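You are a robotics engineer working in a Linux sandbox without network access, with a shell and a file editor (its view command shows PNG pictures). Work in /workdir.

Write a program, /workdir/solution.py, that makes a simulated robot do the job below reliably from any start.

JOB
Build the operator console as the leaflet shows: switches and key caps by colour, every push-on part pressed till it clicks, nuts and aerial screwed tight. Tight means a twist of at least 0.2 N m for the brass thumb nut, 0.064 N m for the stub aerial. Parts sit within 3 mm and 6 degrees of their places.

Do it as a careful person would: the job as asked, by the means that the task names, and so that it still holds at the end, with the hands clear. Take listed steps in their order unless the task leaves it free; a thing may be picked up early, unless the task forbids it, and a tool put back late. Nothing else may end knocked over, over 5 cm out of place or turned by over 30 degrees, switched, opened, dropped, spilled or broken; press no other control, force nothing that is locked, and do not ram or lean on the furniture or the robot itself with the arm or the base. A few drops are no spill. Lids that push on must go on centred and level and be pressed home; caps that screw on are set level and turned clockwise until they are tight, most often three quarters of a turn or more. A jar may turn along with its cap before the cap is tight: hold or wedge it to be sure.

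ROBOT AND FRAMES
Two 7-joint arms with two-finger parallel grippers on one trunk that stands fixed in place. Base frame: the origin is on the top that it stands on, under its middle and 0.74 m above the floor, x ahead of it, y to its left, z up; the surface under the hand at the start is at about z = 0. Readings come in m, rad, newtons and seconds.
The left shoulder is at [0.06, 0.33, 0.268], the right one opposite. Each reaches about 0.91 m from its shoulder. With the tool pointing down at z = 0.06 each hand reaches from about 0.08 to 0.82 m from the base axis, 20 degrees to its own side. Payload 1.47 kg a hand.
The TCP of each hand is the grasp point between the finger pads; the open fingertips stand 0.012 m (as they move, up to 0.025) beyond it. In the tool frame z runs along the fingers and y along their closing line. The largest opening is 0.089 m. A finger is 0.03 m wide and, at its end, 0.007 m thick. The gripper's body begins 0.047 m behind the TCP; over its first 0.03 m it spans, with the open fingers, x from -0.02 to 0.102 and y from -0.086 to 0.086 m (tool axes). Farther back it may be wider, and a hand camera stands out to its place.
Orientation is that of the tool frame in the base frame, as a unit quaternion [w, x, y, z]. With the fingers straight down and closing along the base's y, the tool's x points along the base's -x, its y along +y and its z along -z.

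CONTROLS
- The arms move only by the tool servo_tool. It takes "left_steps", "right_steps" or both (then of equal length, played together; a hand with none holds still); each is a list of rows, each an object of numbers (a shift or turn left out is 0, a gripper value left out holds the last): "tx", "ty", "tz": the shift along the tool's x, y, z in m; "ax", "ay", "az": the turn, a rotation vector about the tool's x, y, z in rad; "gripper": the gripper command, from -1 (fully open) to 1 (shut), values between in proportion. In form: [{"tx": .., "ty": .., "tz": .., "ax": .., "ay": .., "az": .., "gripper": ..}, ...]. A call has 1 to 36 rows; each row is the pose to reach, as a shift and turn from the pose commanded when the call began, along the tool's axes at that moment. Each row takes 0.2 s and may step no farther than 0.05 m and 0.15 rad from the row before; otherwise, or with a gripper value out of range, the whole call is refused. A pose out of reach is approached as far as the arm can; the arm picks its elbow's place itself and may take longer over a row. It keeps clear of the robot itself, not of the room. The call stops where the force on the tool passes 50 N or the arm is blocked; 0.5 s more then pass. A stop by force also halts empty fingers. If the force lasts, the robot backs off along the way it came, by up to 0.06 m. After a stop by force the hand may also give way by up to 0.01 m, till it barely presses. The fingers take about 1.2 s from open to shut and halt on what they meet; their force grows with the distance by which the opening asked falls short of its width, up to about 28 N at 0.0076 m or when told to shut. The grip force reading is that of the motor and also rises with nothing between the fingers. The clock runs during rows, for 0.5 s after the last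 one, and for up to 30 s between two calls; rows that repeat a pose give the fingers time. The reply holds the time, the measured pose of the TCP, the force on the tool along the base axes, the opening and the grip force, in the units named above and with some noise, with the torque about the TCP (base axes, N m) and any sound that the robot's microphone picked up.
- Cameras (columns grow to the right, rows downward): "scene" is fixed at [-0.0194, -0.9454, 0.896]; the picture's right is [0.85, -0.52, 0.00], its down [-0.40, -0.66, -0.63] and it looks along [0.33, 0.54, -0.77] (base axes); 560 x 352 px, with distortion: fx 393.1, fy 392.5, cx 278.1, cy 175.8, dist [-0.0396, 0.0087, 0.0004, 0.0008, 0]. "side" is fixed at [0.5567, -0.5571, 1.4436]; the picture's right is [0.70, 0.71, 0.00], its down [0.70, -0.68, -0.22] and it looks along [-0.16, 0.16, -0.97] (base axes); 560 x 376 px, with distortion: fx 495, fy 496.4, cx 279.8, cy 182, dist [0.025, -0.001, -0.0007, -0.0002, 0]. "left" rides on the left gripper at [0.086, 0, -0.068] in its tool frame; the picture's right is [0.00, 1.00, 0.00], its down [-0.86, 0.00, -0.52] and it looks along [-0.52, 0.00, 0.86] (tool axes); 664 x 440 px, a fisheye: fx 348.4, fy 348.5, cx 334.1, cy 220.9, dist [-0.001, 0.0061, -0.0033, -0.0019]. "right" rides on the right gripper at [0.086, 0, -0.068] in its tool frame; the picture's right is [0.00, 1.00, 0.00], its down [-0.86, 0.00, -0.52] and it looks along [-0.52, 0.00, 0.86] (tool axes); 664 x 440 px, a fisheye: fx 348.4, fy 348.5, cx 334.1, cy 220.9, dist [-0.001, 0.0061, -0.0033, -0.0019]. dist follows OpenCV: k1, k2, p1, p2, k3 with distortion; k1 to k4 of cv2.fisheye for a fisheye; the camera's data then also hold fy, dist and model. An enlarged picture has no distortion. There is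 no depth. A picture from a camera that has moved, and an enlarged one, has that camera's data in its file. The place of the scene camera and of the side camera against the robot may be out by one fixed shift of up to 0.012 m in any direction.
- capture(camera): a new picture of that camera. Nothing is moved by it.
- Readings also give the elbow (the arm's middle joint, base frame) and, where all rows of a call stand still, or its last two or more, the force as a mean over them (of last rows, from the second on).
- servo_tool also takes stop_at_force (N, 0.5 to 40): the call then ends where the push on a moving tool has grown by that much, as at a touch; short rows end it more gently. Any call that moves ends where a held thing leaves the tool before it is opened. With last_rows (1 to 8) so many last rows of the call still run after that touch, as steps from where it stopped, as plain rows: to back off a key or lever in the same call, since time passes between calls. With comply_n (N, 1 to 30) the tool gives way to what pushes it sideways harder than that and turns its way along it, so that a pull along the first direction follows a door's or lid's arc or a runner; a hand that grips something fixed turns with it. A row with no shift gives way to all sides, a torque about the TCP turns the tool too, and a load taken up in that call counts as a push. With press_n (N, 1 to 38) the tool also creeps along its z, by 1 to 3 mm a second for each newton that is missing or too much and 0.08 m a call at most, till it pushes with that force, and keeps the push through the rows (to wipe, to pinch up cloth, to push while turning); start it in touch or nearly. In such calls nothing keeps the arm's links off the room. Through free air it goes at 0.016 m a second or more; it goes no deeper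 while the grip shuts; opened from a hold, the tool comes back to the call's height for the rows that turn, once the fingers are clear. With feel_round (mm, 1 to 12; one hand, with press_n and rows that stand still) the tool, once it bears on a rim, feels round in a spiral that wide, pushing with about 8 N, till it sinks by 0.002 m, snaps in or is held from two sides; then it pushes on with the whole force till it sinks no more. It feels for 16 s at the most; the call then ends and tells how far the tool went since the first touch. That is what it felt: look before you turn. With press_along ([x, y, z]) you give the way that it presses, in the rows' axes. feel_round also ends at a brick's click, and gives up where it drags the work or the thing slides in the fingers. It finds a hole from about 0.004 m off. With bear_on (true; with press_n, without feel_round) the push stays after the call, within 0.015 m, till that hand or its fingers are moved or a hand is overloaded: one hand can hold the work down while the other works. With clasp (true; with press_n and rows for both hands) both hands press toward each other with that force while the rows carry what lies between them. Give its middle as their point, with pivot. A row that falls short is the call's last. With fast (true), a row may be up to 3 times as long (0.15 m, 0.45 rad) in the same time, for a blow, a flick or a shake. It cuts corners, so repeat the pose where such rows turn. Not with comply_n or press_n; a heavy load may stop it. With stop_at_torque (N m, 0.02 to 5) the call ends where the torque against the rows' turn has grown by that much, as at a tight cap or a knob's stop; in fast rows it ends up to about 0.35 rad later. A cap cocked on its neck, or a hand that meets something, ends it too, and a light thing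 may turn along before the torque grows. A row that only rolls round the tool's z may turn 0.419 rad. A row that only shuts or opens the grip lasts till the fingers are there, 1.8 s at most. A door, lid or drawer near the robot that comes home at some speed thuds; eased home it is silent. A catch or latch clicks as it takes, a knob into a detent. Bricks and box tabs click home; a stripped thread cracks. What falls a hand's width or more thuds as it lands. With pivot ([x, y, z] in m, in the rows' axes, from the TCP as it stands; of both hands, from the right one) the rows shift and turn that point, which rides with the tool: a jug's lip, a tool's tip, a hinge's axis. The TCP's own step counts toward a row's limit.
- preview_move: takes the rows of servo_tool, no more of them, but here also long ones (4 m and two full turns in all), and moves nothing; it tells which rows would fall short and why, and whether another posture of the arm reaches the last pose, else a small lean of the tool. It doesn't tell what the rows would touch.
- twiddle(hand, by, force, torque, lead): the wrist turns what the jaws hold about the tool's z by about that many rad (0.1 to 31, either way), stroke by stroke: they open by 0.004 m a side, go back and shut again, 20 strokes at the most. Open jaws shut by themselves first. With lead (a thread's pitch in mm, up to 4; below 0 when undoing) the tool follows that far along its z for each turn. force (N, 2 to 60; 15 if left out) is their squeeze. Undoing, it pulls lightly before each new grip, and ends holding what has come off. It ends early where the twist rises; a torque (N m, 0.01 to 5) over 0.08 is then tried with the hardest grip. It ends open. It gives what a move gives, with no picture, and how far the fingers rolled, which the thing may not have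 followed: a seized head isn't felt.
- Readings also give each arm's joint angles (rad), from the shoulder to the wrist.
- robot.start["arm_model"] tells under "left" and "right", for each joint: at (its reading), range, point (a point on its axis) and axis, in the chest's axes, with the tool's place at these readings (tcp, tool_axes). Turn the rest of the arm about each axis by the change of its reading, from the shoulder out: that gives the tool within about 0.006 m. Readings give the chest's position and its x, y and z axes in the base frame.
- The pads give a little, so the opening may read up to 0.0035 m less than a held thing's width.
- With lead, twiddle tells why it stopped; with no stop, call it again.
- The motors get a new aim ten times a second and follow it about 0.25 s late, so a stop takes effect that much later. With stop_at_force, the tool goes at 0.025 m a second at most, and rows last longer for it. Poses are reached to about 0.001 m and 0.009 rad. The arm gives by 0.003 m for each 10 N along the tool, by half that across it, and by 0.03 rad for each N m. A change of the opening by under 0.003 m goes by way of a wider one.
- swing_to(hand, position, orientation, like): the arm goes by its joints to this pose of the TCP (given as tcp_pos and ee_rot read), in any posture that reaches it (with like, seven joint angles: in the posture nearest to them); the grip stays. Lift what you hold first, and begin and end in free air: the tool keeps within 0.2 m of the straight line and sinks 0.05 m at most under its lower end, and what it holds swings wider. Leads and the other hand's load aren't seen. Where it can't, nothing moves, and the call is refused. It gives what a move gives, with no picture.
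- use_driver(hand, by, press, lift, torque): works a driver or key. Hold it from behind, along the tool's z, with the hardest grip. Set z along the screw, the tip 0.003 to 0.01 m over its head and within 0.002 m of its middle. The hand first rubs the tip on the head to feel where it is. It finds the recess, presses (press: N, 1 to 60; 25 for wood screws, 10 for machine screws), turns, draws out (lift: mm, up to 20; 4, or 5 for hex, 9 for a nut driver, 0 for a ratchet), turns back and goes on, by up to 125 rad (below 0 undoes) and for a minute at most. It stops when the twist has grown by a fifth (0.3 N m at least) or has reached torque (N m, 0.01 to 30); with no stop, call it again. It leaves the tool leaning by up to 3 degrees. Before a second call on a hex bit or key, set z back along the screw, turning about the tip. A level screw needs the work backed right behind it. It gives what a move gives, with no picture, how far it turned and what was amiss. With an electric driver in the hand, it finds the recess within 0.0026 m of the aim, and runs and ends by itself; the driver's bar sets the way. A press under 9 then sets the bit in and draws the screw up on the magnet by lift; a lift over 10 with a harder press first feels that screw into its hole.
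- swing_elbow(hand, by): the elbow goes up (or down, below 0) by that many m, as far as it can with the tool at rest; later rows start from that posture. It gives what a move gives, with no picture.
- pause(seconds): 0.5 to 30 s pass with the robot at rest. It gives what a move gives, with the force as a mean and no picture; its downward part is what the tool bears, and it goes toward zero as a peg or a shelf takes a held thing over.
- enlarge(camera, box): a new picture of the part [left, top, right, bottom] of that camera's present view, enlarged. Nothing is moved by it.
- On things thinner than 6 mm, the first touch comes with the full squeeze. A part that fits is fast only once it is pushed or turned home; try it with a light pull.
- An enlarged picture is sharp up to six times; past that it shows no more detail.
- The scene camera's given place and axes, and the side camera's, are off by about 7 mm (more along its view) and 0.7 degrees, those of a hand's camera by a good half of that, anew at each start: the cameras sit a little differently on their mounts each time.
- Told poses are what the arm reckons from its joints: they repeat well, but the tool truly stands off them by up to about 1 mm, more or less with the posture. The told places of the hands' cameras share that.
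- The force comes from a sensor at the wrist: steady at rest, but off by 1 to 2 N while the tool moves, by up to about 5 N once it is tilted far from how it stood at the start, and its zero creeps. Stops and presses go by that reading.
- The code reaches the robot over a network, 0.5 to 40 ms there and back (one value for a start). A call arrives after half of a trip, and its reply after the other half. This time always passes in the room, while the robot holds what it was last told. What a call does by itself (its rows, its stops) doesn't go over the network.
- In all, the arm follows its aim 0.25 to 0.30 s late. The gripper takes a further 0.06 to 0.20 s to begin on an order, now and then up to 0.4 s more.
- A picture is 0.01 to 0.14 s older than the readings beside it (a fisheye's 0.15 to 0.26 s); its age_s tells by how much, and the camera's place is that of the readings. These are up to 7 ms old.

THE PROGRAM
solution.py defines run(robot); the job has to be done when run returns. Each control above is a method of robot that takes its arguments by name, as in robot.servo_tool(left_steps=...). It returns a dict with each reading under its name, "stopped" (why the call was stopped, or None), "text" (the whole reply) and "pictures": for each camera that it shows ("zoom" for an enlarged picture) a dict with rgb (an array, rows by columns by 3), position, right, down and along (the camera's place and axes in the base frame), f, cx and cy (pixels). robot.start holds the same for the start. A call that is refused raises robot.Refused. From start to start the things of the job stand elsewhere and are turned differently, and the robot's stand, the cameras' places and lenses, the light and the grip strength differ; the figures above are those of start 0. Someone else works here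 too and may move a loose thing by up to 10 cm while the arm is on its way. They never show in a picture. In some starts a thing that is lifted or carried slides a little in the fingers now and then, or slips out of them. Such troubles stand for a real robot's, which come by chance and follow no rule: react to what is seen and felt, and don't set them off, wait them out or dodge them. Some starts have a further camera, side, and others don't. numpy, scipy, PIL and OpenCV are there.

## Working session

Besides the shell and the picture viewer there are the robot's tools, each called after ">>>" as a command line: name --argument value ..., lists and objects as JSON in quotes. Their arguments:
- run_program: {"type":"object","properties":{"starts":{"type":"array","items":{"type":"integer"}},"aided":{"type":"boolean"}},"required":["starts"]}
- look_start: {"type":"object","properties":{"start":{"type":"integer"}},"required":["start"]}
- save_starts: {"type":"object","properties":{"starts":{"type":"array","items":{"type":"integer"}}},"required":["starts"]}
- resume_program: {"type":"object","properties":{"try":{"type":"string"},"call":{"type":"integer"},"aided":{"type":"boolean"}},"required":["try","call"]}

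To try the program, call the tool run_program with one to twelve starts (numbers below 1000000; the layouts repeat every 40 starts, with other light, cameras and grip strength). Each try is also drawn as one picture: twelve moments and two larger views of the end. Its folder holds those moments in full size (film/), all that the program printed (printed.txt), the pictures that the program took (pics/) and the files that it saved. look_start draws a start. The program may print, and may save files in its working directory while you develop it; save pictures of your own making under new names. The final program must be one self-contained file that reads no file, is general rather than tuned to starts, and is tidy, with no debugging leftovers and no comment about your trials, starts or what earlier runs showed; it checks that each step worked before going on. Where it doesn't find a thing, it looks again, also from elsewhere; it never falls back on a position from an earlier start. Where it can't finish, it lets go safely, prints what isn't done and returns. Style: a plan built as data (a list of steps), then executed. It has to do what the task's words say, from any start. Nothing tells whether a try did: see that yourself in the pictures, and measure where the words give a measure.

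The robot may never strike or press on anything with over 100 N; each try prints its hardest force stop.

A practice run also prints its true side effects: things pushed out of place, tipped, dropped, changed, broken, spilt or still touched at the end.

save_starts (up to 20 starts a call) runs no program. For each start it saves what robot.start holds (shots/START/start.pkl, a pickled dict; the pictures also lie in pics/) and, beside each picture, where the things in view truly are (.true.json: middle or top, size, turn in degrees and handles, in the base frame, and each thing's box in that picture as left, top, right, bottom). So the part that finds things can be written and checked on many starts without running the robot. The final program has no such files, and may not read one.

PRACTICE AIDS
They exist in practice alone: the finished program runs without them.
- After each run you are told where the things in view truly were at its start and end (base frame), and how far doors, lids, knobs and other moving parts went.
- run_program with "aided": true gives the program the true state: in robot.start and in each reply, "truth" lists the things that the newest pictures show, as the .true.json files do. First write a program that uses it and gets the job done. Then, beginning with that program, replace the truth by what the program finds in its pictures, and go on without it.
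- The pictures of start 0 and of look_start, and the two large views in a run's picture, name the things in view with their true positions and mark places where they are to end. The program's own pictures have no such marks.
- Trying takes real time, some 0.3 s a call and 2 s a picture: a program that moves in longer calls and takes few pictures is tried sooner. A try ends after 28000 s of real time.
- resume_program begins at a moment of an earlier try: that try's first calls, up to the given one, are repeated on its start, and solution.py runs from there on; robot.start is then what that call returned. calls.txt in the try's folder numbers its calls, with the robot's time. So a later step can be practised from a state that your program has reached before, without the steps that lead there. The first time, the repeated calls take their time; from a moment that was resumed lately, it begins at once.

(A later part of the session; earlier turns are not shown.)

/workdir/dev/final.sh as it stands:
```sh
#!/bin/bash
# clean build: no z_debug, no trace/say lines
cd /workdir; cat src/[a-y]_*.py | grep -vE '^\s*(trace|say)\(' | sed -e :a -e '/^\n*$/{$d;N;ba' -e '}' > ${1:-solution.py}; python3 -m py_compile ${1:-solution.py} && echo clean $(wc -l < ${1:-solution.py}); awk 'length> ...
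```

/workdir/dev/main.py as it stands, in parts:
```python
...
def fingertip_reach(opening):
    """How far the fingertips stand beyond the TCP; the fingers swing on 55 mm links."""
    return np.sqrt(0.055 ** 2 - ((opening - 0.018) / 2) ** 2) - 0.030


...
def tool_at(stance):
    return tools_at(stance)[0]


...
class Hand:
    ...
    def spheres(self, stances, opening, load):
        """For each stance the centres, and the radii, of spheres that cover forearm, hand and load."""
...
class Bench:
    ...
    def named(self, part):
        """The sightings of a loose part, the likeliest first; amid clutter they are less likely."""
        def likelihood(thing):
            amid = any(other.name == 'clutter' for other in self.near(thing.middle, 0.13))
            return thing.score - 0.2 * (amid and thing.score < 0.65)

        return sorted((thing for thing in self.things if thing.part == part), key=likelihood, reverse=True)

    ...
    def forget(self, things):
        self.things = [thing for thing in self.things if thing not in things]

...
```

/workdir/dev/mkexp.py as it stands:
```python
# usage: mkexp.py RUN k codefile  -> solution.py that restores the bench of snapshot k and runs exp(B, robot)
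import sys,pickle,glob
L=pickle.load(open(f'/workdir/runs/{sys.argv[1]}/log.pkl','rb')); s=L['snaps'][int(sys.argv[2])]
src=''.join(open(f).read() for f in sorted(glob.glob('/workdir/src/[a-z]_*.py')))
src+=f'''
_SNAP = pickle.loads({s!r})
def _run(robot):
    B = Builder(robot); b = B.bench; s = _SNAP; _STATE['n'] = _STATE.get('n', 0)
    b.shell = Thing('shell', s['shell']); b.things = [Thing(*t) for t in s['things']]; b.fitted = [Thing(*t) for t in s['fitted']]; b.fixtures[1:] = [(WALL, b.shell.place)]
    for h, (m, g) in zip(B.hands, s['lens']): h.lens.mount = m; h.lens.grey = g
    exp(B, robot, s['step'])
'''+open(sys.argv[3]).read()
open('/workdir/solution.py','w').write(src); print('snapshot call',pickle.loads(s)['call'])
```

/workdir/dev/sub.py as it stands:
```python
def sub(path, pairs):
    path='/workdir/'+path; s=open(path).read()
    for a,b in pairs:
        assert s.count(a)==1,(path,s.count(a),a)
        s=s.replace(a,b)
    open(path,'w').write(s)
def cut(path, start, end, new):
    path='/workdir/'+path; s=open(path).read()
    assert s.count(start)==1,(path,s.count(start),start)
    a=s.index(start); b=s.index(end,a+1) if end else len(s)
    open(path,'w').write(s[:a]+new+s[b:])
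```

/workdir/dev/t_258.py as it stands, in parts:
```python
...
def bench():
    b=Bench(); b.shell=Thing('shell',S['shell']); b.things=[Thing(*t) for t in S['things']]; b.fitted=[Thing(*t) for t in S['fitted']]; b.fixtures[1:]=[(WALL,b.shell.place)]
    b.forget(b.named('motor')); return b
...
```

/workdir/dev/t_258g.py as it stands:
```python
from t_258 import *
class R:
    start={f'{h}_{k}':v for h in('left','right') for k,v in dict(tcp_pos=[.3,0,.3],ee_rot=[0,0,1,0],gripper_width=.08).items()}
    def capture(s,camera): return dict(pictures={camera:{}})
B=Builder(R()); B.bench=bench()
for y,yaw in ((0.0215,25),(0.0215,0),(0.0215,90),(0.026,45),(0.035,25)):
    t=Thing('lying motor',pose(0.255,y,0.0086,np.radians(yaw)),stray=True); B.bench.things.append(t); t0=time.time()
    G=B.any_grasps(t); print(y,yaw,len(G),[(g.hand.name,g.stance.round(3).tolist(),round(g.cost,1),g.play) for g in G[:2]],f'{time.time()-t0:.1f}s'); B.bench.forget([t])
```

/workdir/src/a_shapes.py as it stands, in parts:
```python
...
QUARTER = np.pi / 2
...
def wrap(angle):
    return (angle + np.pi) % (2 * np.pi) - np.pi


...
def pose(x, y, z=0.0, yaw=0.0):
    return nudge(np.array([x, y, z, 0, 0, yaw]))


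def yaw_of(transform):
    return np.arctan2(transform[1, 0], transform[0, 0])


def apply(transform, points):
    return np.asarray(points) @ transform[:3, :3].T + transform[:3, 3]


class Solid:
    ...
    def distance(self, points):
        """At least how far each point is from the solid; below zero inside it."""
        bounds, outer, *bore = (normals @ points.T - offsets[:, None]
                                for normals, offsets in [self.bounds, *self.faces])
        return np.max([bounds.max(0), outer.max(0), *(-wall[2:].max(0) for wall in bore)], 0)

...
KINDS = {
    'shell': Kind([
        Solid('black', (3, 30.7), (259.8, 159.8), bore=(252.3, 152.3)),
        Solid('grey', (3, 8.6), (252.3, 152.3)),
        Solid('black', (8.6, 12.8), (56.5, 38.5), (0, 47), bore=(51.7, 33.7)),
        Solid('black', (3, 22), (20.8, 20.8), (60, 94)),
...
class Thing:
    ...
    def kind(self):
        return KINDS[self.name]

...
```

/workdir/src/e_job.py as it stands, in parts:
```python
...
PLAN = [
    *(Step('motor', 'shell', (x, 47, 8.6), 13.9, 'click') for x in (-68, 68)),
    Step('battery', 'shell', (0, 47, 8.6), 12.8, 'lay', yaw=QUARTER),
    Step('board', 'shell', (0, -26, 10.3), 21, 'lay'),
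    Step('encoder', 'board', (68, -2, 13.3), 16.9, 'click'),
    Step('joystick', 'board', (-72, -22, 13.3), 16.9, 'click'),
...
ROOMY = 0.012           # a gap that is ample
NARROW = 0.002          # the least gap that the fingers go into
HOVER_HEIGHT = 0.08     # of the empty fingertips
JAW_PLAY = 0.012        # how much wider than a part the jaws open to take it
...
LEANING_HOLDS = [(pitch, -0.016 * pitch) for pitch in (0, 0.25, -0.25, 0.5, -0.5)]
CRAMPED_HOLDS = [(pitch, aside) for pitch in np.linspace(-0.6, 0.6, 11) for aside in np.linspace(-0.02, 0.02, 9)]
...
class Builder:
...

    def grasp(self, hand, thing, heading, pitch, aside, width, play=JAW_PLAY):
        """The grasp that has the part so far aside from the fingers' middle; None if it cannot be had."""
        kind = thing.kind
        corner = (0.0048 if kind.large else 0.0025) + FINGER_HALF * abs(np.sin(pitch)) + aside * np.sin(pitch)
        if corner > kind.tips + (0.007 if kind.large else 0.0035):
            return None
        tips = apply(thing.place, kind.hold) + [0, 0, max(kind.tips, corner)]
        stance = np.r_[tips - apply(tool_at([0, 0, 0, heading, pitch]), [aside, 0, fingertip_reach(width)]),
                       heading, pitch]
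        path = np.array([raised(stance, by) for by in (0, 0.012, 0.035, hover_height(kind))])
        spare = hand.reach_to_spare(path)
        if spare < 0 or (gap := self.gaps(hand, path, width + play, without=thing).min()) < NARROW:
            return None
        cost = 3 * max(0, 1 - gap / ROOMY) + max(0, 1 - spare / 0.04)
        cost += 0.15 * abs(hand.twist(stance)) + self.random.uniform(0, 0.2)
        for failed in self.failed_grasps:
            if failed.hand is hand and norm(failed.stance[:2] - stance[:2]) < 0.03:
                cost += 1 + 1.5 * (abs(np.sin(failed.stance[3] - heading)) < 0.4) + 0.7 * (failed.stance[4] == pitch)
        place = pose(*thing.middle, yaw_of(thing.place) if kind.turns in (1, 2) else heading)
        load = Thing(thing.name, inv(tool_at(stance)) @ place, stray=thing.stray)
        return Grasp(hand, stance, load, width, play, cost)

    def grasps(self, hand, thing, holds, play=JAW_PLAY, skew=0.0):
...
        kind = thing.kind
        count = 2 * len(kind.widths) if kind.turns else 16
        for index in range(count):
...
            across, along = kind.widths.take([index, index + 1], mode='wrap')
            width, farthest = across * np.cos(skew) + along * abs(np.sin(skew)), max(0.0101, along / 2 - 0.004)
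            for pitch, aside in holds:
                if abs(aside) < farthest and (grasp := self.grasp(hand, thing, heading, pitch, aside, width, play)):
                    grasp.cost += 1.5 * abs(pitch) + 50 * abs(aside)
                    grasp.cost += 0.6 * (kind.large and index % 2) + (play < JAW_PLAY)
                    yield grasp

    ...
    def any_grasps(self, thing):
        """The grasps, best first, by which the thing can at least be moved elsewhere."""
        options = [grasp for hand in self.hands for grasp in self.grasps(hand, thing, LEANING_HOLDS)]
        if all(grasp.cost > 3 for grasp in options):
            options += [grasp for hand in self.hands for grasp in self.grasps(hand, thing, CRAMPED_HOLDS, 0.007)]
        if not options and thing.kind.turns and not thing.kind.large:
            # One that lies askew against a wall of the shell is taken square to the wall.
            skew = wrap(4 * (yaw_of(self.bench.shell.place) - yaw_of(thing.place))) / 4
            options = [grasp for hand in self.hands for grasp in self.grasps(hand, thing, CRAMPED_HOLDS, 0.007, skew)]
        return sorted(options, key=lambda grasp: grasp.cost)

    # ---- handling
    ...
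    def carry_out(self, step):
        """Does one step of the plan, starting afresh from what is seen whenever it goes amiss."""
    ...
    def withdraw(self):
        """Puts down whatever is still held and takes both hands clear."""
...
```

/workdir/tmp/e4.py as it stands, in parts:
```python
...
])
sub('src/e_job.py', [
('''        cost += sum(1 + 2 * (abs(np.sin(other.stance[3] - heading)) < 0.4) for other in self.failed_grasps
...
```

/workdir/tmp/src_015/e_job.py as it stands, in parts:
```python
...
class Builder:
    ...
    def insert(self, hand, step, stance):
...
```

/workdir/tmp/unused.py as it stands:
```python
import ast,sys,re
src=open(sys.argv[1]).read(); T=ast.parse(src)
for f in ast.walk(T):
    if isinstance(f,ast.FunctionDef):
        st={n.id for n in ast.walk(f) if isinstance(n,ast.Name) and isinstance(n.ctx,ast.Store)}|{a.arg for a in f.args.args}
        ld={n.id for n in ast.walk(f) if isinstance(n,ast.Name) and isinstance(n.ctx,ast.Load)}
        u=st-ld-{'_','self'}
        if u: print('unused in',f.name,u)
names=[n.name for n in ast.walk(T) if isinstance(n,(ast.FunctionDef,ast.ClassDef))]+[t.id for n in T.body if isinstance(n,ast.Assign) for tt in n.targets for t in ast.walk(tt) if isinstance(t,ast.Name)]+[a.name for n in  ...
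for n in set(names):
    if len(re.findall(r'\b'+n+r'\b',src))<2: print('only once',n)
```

```bash
cd /workdir; grep -vE "elbow|gate" runs/038_start258/log.txt | cut -c1-140 | head -24; cd dev; cat >> t_258g.py <<'E'
t=Thing('lying motor',pose(0.255,0.0215,0.0086,np.radians(25)),stray=True); h=B.hands[1]; print(t.kind.widths,t.kind.tips,B.bench.shell.middle)
for hd in (QUARTER,-QUARTER):
  for aside in (-.015,-.01,-.005,0,.005,.01,.015):
    w=.0275; tips=t.middle+[0,0,t.kind.tips]; st=np.r_[tips-apply(tool_at([0,0,0,hd,0]),[aside,0,fingertip_reach(w)]),hd,0]
    c,r=h.spheres(np.array([st]),w+.007,None); g=[(round(1000*float((s.distance(apply(inv(B.bench.shell.place),c[0]))-r).min()),1),k) for k,s in enumerate(KINDS['shell'].solids)]
    print(round(hd,1),aside,sorted(g)[:3])
E
OMP_NUM_THREADS=1 python3 t_258g.py | tail -15
```

```text
[246/235] observe [0.337, 0.058] v0
[246/247] comb upturned motor(0.164,-0.019,-0;0.11) lying motor(0.254,0.022,z9,28;0.09) lying motor(0.164,-0.022,48;0.06) upturned motor(0.2
[262/262] observe [0.215, 0.192] v1
[262/274] comb lying motor(0.253,0.024,z9,25;0.34) upturned motor(0.252,0.027,z9,0;0.05) upturned motor(0.229,0.040,z9,-0;0.00) lying motor(
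[286/293] swung left
[292/300] observe [0.457, -0.065] v2
[292/312] comb upturned motor(0.352,0.017,z9,-0;0.08) lying motor(0.565,-0.164,146;-0.01) lying motor(0.350,0.014,z9,6;-0.06) upturned motor
[309/328] observe [0.225, -0.056] v3
[309/340] comb lying motor(0.254,0.022,z9,21;0.19) lying motor(0.238,0.014,z9,-157;0.10) upturned motor(0.254,0.042,z9,-0;0.09) upturned mot
[330/357] swung right
[337/365] observe [0.454, 0.171] v4
[337/375] comb upturned motor(0.427,0.329,-0;0.02) upturned motor(0.301,0.274,0;-0.02) lying motor(0.339,0.275,-72;-0.04) upturned motor(0.3
[337/375] ===== motor call 1513
[337/377] picked NONE
[365/402] measured red switch(0.215,-0.032,77;0.89) moved [0.7, -0.0] v5
[375/413] held 0.60 [0.08, -0.247, 4.234] v6
[377/415] picked right w 0.0151 gf 24.30 [0.21, -0.03, 0.1, -0.23, -0.0] q [0.5, -0.3, 0.7, 2.7, 0.2, 0.7, -2.0]
[386/427] set down red switch(0.150,0.105,-13;1.00)
[386/428] picked NONE
[404/445] observe [0.254, 0.021] v7
[404/448] picked NONE
[409/454] observe [0.254, 0.022] v8
[409/456] picked NONE
[414/462] observe [0.254, 0.022] v9
[0.0198 0.0211] 0.0069000000000000025 [0.2845 0.135  0.    ]
1.6 -0.015 [(-5.2, 0), (7.2, 1), (13.5, 12)]
1.6 -0.01 [(-5.3, 0), (7.2, 1), (11.4, 12)]
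1.6 -0.005 [(-3.2, 0), (7.2, 1), (11.2, 12)]
1.6 0 [(-3.0, 0), (6.8, 16), (6.8, 17)]
1.6 0.005 [(2.0, 0), (2.6, 16), (2.6, 17)]
1.6 0.01 [(-0.7, 16), (-0.7, 17), (7.0, 0)]
1.6 0.015 [(-0.7, 16), (-0.7, 17), (7.2, 1)]
-1.6 -0.015 [(-0.7, 16), (-0.7, 17), (7.2, 1)]
-1.6 -0.01 [(-0.7, 16), (-0.7, 17), (7.0, 0)]
-1.6 -0.005 [(2.0, 0), (2.6, 16), (2.6, 17)]
-1.6 0 [(-3.0, 0), (6.8, 16), (6.8, 17)]
-1.6 0.005 [(-3.2, 0), (7.2, 1), (11.2, 12)]
-1.6 0.01 [(-5.3, 0), (7.2, 1), (11.4, 12)]
-1.6 0.015 [(-5.2, 0), (7.2, 1), (13.5, 12)]
```

```bash
cd /workdir; python3 - <<'E'
import sys; sys.path.insert(0,'dev')
from sub import sub,cut
sub('src/e_job.py',[
("def grasp(self, hand, thing, heading, pitch, aside, width, play=JAW_PLAY):","def grasp(self, hand, thing, heading, pitch, aside, width, play=JAW_PLAY, least=NARROW):"),
("without=thing).min()) < NARROW:","without=thing).min()) < least:"),
("def grasps(self, hand, thing, holds, play=JAW_PLAY, skew=0.0):","def grasps(self, hand, thing, holds, play=JAW_PLAY, least=NARROW, skew=0.0):"),
("""                if abs(aside) < farthest and (grasp := self.grasp(hand, thing, heading, pitch, aside, width, play)):
""","""                grasp = abs(aside) < farthest and self.grasp(hand, thing, heading, pitch, aside, width, play, least)
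                if grasp:
"""),
("# the least gap that the fingers go into","# the least gap that the fingers go into, as a rule"),
])
cut('src/e_job.py','''        options = [grasp for hand in self.hands for grasp in self.grasps(hand, thing, LEANING_HOLDS)]''','''        return sorted(options, key=lambda grasp: grasp.cost)\n''','''        def by_either_hand(holds, **manner):
            return [grasp for hand in self.hands for grasp in self.grasps(hand, thing, holds, **manner)]

        options = by_either_hand(LEANING_HOLDS)
        if all(grasp.cost > 3 for grasp in options):
            options += by_either_hand(CRAMPED_HOLDS, play=0.007)
        if not options and thing.stray and not thing.kind.large:
            # A part that has fallen into a corner of the shell is taken square to the walls, with no room to spare.
            skew = wrap(4 * (yaw_of(self.bench.shell.place) - yaw_of(thing.place))) / 4 if thing.kind.turns else 0
            options = by_either_hand(CRAMPED_HOLDS, play=0.007, least=0, skew=skew)
''')
E
grep -n "def any_grasps" -A16 src/e_job.py; cd dev; OMP_NUM_THREADS=1 python3 t_258g.py | head -5 | cut -c1-200; cat > ../tmp/e258.py <<'E'
def exp(B, robot, k):
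    _STATE['n']=1900-190
    B.bench.forget(B.bench.named('motor'))
    B.bench.things.append(Thing('lying motor', pose(.253,.024,.0086,.44), .34, True))
    B.carry_out(PLAN[1])
    B.withdraw()
E
python3 mkexp.py 037_start258 1 ../tmp/e258.py
```

```text
420:    def any_grasps(self, thing):
421-        """The grasps, best first, by which the thing can at least be moved elsewhere."""
422-        def by_either_hand(holds, **manner):
423-            return [grasp for hand in self.hands for grasp in self.grasps(hand, thing, holds, **manner)]
424-
425-        options = by_either_hand(LEANING_HOLDS)
426-        if all(grasp.cost > 3 for grasp in options):
427-            options += by_either_hand(CRAMPED_HOLDS, play=0.007)
428-        if not options and thing.stray and not thing.kind.large:
429-            # A part that has fallen into a corner of the shell is taken square to the walls, with no room to spare.
430-            skew = wrap(4 * (yaw_of(self.bench.shell.place) - yaw_of(thing.place))) / 4 if thing.kind.turns else 0
431-            options = by_either_hand(CRAMPED_HOLDS, play=0.007, least=0, skew=skew)
432-        return sorted(options, key=lambda grasp: grasp.cost)
433-
434-    # ---- handling
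435-
436-    def approach(self, thing, grasp):
0.0215 25 182 [('left', [0.255, 0.026, 0.04, 1.572, 0.0], np.float64(4.0), 0.007), ('right', [0.255, 0.026, 0.04, 4.713, 0.0], np.float64(4.0), 0.007)] 1.7s
0.0215 0 24 [('left', [0.255, 0.029, 0.04, 1.571, 0.12], np.float64(3.9), 0.007), ('right', [0.255, 0.029, 0.04, 4.712, -0.12], np.float64(4.0), 0.007)] 1.0s
0.0215 90 24 [('left', [0.255, 0.032, 0.039, 1.571, 0.24], np.float64(3.9), 0.007), ('right', [0.255, 0.029, 0.04, 4.712, -0.12], np.float64(4.0), 0.007)] 1.0s
0.026 45 32 [('right', [0.255, 0.026, 0.04, 4.713, 0.0], np.float64(3.9), 0.007), ('left', [0.255, 0.026, 0.04, 1.572, 0.0], np.float64(3.9), 0.007)] 1.6s
0.035 25 20 [('left', [0.255, 0.035, 0.04, 2.007, 0.0], np.float64(3.5), 0.007), ('right', [0.255, 0.035, 0.04, 5.149, 0.0], np.float64(3.5), 0.007)] 0.8s
snapshot call 168
```

>>> resume_program --try "036_start258" --call 183 --aided false

```text
start 258: the program ran to its end; ended at 347 s after 76 calls; force stops 0; side effects: none; picture: runs/039_start258/film.png
truly, at the start (base frame, m): battery pack middle [0.353, 0.375, 0.01], turned 131.0 degrees; circuit board middle [0.169, -0.182, 0.009], turned 104.0 degrees; face plate middle [0.113, 0.511, 0.009], turned -175.0 degrees; rumble motor middle [0.47, 0.311, 0.011], turned -101.0 degrees; brass thumb nut middle [0.509, 0.436, 0.008], turned 167.0 degrees; rumble motor middle [0.431, 0.161, 0.011], turned 88.0 degrees; brass thumb nut middle [0.441, 0.226, 0.008], turned -52.0 degrees; joystick module middle [0.427, 0.332, 0.018], turned 86.0 degrees; joystick grip middle [0.56, -0.164, 0.019], turned 134.0 degrees; encoder module middle [0.158, -0.02, 0.017], turned -21.0 degrees; speed knob middle [0.498, -0.137,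 0.008], turned 127.0 degrees; green key switch middle [0.28, -0.133, 0.016], turned -128.0 degrees; green key cap middle [0.468, -0.076, 0.007], turned 135.0 degrees; yellow key switch middle [0.301, -0.064, 0.016], turned 48.0 degrees; yellow key cap middle [0.422, -0.218, 0.007], turned -29.0 degrees; blue key switch middle [0.34, -0.189, 0.016], turned 43.0 degrees
truly, at the end (base frame, m): battery pack middle [0.353, 0.375, 0.01], turned 131.0 degrees; circuit board middle [0.169, -0.182, 0.009], turned 104.0 degrees; face plate middle [0.113, 0.511, 0.009], turned -175.0 degrees; rumble motor middle [0.332, 0.067, 0.019], turned 164.0 degrees; brass thumb nut middle [0.509, 0.436, 0.008], turned 167.0 degrees; rumble motor middle [0.332, 0.203, 0.019], turned 133.0 degrees; brass thumb nut middle [0.441, 0.226, 0.008], turned -52.0 degrees; joystick module middle [0.427, 0.332, 0.018], turned 86.0 degrees; joystick grip middle [0.56, -0.164, 0.019], turned 134.0 degrees; encoder module middle [0.158, -0.02, 0.017], turned -21.0 degrees; speed knob middle [0.498, -0.137, 0.008], turned 127.0 degrees; green key switch middle [0.28, -0.133, 0.016], turned -128.0 degrees; green key cap middle [0.468, -0.076, 0.007], turned 135.0 degrees; yellow key switch middle [0.301, -0.064, 0.016], turned 48.0 degrees; yellow key cap middle [0.422, -0.218, 0.007], turned -29.0 degrees; blue key switch middle [0.34, -0.189, 0.016], turned 43.0 degrees
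```

```bash
cd /workdir; grep -vE "elbow|gate" runs/039_start258/log.txt | cut -c1-150 | head -50
```

```text
[0/3] ===== motor call 1710
[250/14] measured lying motor(0.255,0.022,z9,26;0.30) moved [1.6, -2.1] v0
[262/26] picked left w 0.0255 gf 23.50 [0.25, 0.03, 0.1, 1.57, 0.12] q [0.8, -0.2, 0.1, 2.7, 0.2, 0.5, -0.8]
[274/40] set down lying motor(0.150,0.045,71;1.00)
[278/46] measured lying motor(0.150,0.044,68;0.39) moved [-0.2, -0.6] v1
[287/55] picked left w 0.0196 gf 23.40 [0.15, 0.03, 0.09, 1.19, -0.19] q [1.1, -0.2, 0.2, 2.7, -0.1, 0.8, -0.5]
[302/75] set down motor(0.150,0.075,158;1.00)
[308/82] measured motor(0.143,0.078,-0;0.73) moved [-7.1, 2.8] v2
[318/93] held 0.51 [0.728, -0.062, 0.0] v3
[319/94] picked left w 0.0199 gf 23.40 [0.14, 0.08, 0.1, 1.96, -0.0] q [1.4, -0.5, -0.1, 2.9, -0.1, 0.7, 0.1]
[324/101] held 0.76 [-0.022, 0.01, 0.0] v4
[324/101] whole 0.77 [-0.8, 0.3, -0.0]mm [0, 0, 1]mrad
[324/101] deck 0.77 [0.0, -0.0, -0.0]mm [0, 0, 0]mrad
[324/101] guide 0.77 [0.0, 0.0, -0.0]mm [0, 0, 0]mrad v4
[324/101] held 0.77 [0.1, 0.026, 0.0] v4
[326/103] over 7.70 [-0.1, 0.1] F [-1, 1, 0]
[327/105] touch 4.30 [-0.2, -0.1] F [-1, 1, 0]
[329/108] press -0.70 [-1.0, -0.1] F [-5, 2, 7] ['heard: snap']
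[334/114] whole 0.76 [-0.0, 0.1, 0.0]mm [0, 0, 1]mrad
[334/114] deck 0.76 [0.0, 0.1, -0.0]mm [0, 0, 0]mrad
[334/114] guide 0.76 [-0.0, 0.0, -0.0]mm [0, 0, 0]mrad v5
[334/114] after 0.91 [0.1, -0.0, 0.1]mm [0, 0, 0]mrad v5
[347/127] swung left
[347/127] end
```

```bash
cd /workdir; dev/final.sh; python3 tmp/unused.py solution.py; diff tmp/final_036.py solution.py; grep -nE "open\(|truth|pickle|debug|imwrite|trace|say\(" solution.py; ls runs | grep -oE "start(268|270|274|275|276|277|278|279|240|241|245|253)$"
```

```text
clean 1879
only once run
only once __post_init__
192a193
>     lightness: float = 1    # how much that counts, beside hue, when the part has fallen and is sought
242c243
<                   0, 20, 7),
---
>                   0, 20, 7, lightness=0.3),
328a330
>         self.lightness = 1      # how much that counts beside hue
343a346,351
>     def seeking(self, part):
>         """A copy that stresses what the part shows by, wherever it has fallen."""
>         other = copy(self)
>         other.lightness = KINDS[part].lightness
>         return other
> 
405c413
< def likeness(seen, pattern, mask):
---
> def likeness(seen, pattern, mask, lightness):
409a418
>     seen, pattern = (image * np.float32([lightness, 1, 1]) for image in (seen, pattern))
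426c435
<         scores = likeness(seen, *render([(kind.solids, pose(*spot, yaw))], view.eye, points, 0.007))
---
>         scores = likeness(seen, *render([(kind.solids, pose(*spot, yaw))], view.eye, points, 0.007), view.lightness)
450c459
<     without, along = (max(likeness(seen, render(bodies, view.eye, points, 0)[0], mask).item(), 0)
---
>     without, along = (max(likeness(seen, render(bodies, view.eye, points, 0)[0], mask, view.lightness).item(), 0)
478,479c487,488
< def guesses(name, points, seen, yaws, allowed, stress):
<     """The likeliest distinct poses of a large thing in a mosaic, with the channels stressed."""
---
> def guesses(name, points, seen, yaws, allowed, lightness):
>     """The likeliest distinct poses of a large thing in a mosaic."""
485,486c494,495
<     pattern = cv2.GaussianBlur(pattern, (0, 0), 2.5) * np.float32(stress)
<     seen = np.pad(seen, [(radius, radius)] * 2 + [(0, 0)], mode='edge') * np.float32(stress)
---
>     pattern = cv2.GaussianBlur(pattern, (0, 0), 2.5)
>     seen = np.pad(seen, [(radius, radius)] * 2 + [(0, 0)], mode='edge')
491c500
<         scores = likeness(seen, *turned) * allowed
---
>         scores = likeness(seen, *turned, lightness) * allowed
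1033c1042
<         found = guesses(name, points, seen, yaws, allowed, (name != 'board', 1, 1))
---
>         found = guesses(name, points, seen, yaws, allowed, 0 if name == 'board' else 1)
1094a1104
>         view = view.seeking(part)
1095a1106
>         barriers += [body for body, fitted in zip(self.console(), self.fitted) if fitted.name == part]
1123a1135
>             view = view.seeking(thing.part)
1180c1192
< NARROW = 0.002          # the least gap that the fingers go into
---
> NARROW = 0.002          # the least gap that the fingers go into, as a rule
1466c1478
<     def grasp(self, hand, thing, heading, pitch, aside, width, play=JAW_PLAY):
---
>     def grasp(self, hand, thing, heading, pitch, aside, width, play=JAW_PLAY, least=NARROW):
1477c1489
<         if spare < 0 or (gap := self.gaps(hand, path, width + play, without=thing).min()) < NARROW:
---
>         if spare < 0 or (gap := self.gaps(hand, path, width + play, without=thing).min()) < least:
1488,1489c1500,1501
<     def grasps(self, hand, thing, holds, play=JAW_PLAY):
<         """The ways in which the hand can take the thing from where it stands."""
---
>     def grasps(self, hand, thing, holds, play=JAW_PLAY, least=NARROW, skew=0.0):
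>         """The ways in which the hand can take the thing, with the jaws turned off its sides by the skew."""
1493,1495c1505,1507
<             heading = yaw_of(thing.place) * bool(kind.turns) + index * 2 * np.pi / count
<             width = kind.widths[index % len(kind.widths)]
<             farthest = max(0.0101, kind.widths[(index + 1) % len(kind.widths)] / 2 - 0.004)
---
>             heading = yaw_of(thing.place) * bool(kind.turns) + index * 2 * np.pi / count + skew
>             across, along = kind.widths.take([index, index + 1], mode='wrap')
>             width, farthest = across * np.cos(skew) + along * abs(np.sin(skew)), max(0.0101, along / 2 - 0.004)
1497c1509,1510
<                 if abs(aside) < farthest and (grasp := self.grasp(hand, thing, heading, pitch, aside, width, play)):
---
>                 grasp = abs(aside) < farthest and self.grasp(hand, thing, heading, pitch, aside, width, play, least)
>                 if grasp:
1550c1563,1566
<         options = [grasp for hand in self.hands for grasp in self.grasps(hand, thing, LEANING_HOLDS)]
---
>         def by_either_hand(holds, **manner):
>             return [grasp for hand in self.hands for grasp in self.grasps(hand, thing, holds, **manner)]
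> 
>         options = by_either_hand(LEANING_HOLDS)
1552c1568,1572
<             options += [grasp for hand in self.hands for grasp in self.grasps(hand, thing, CRAMPED_HOLDS, 0.007)]
---
>             options += by_either_hand(CRAMPED_HOLDS, play=0.007)
>         if not options and thing.stray and not thing.kind.large:
>             # A part that has fallen into a corner of the shell is taken square to the walls, with no room to spare.
>             skew = wrap(4 * (yaw_of(self.bench.shell.place) - yaw_of(thing.place))) / 4 if thing.kind.turns else 0
>             options = by_either_hand(CRAMPED_HOLDS, play=0.007, least=0, skew=skew)
1589c1609
<         if not 0.72 * grasp.width < hand.opening < grasp.width + 0.0025:
---
>         if not 0.72 * min(grasp.width, thing.kind.widths.max()) < hand.opening < grasp.width + 0.0025:
```

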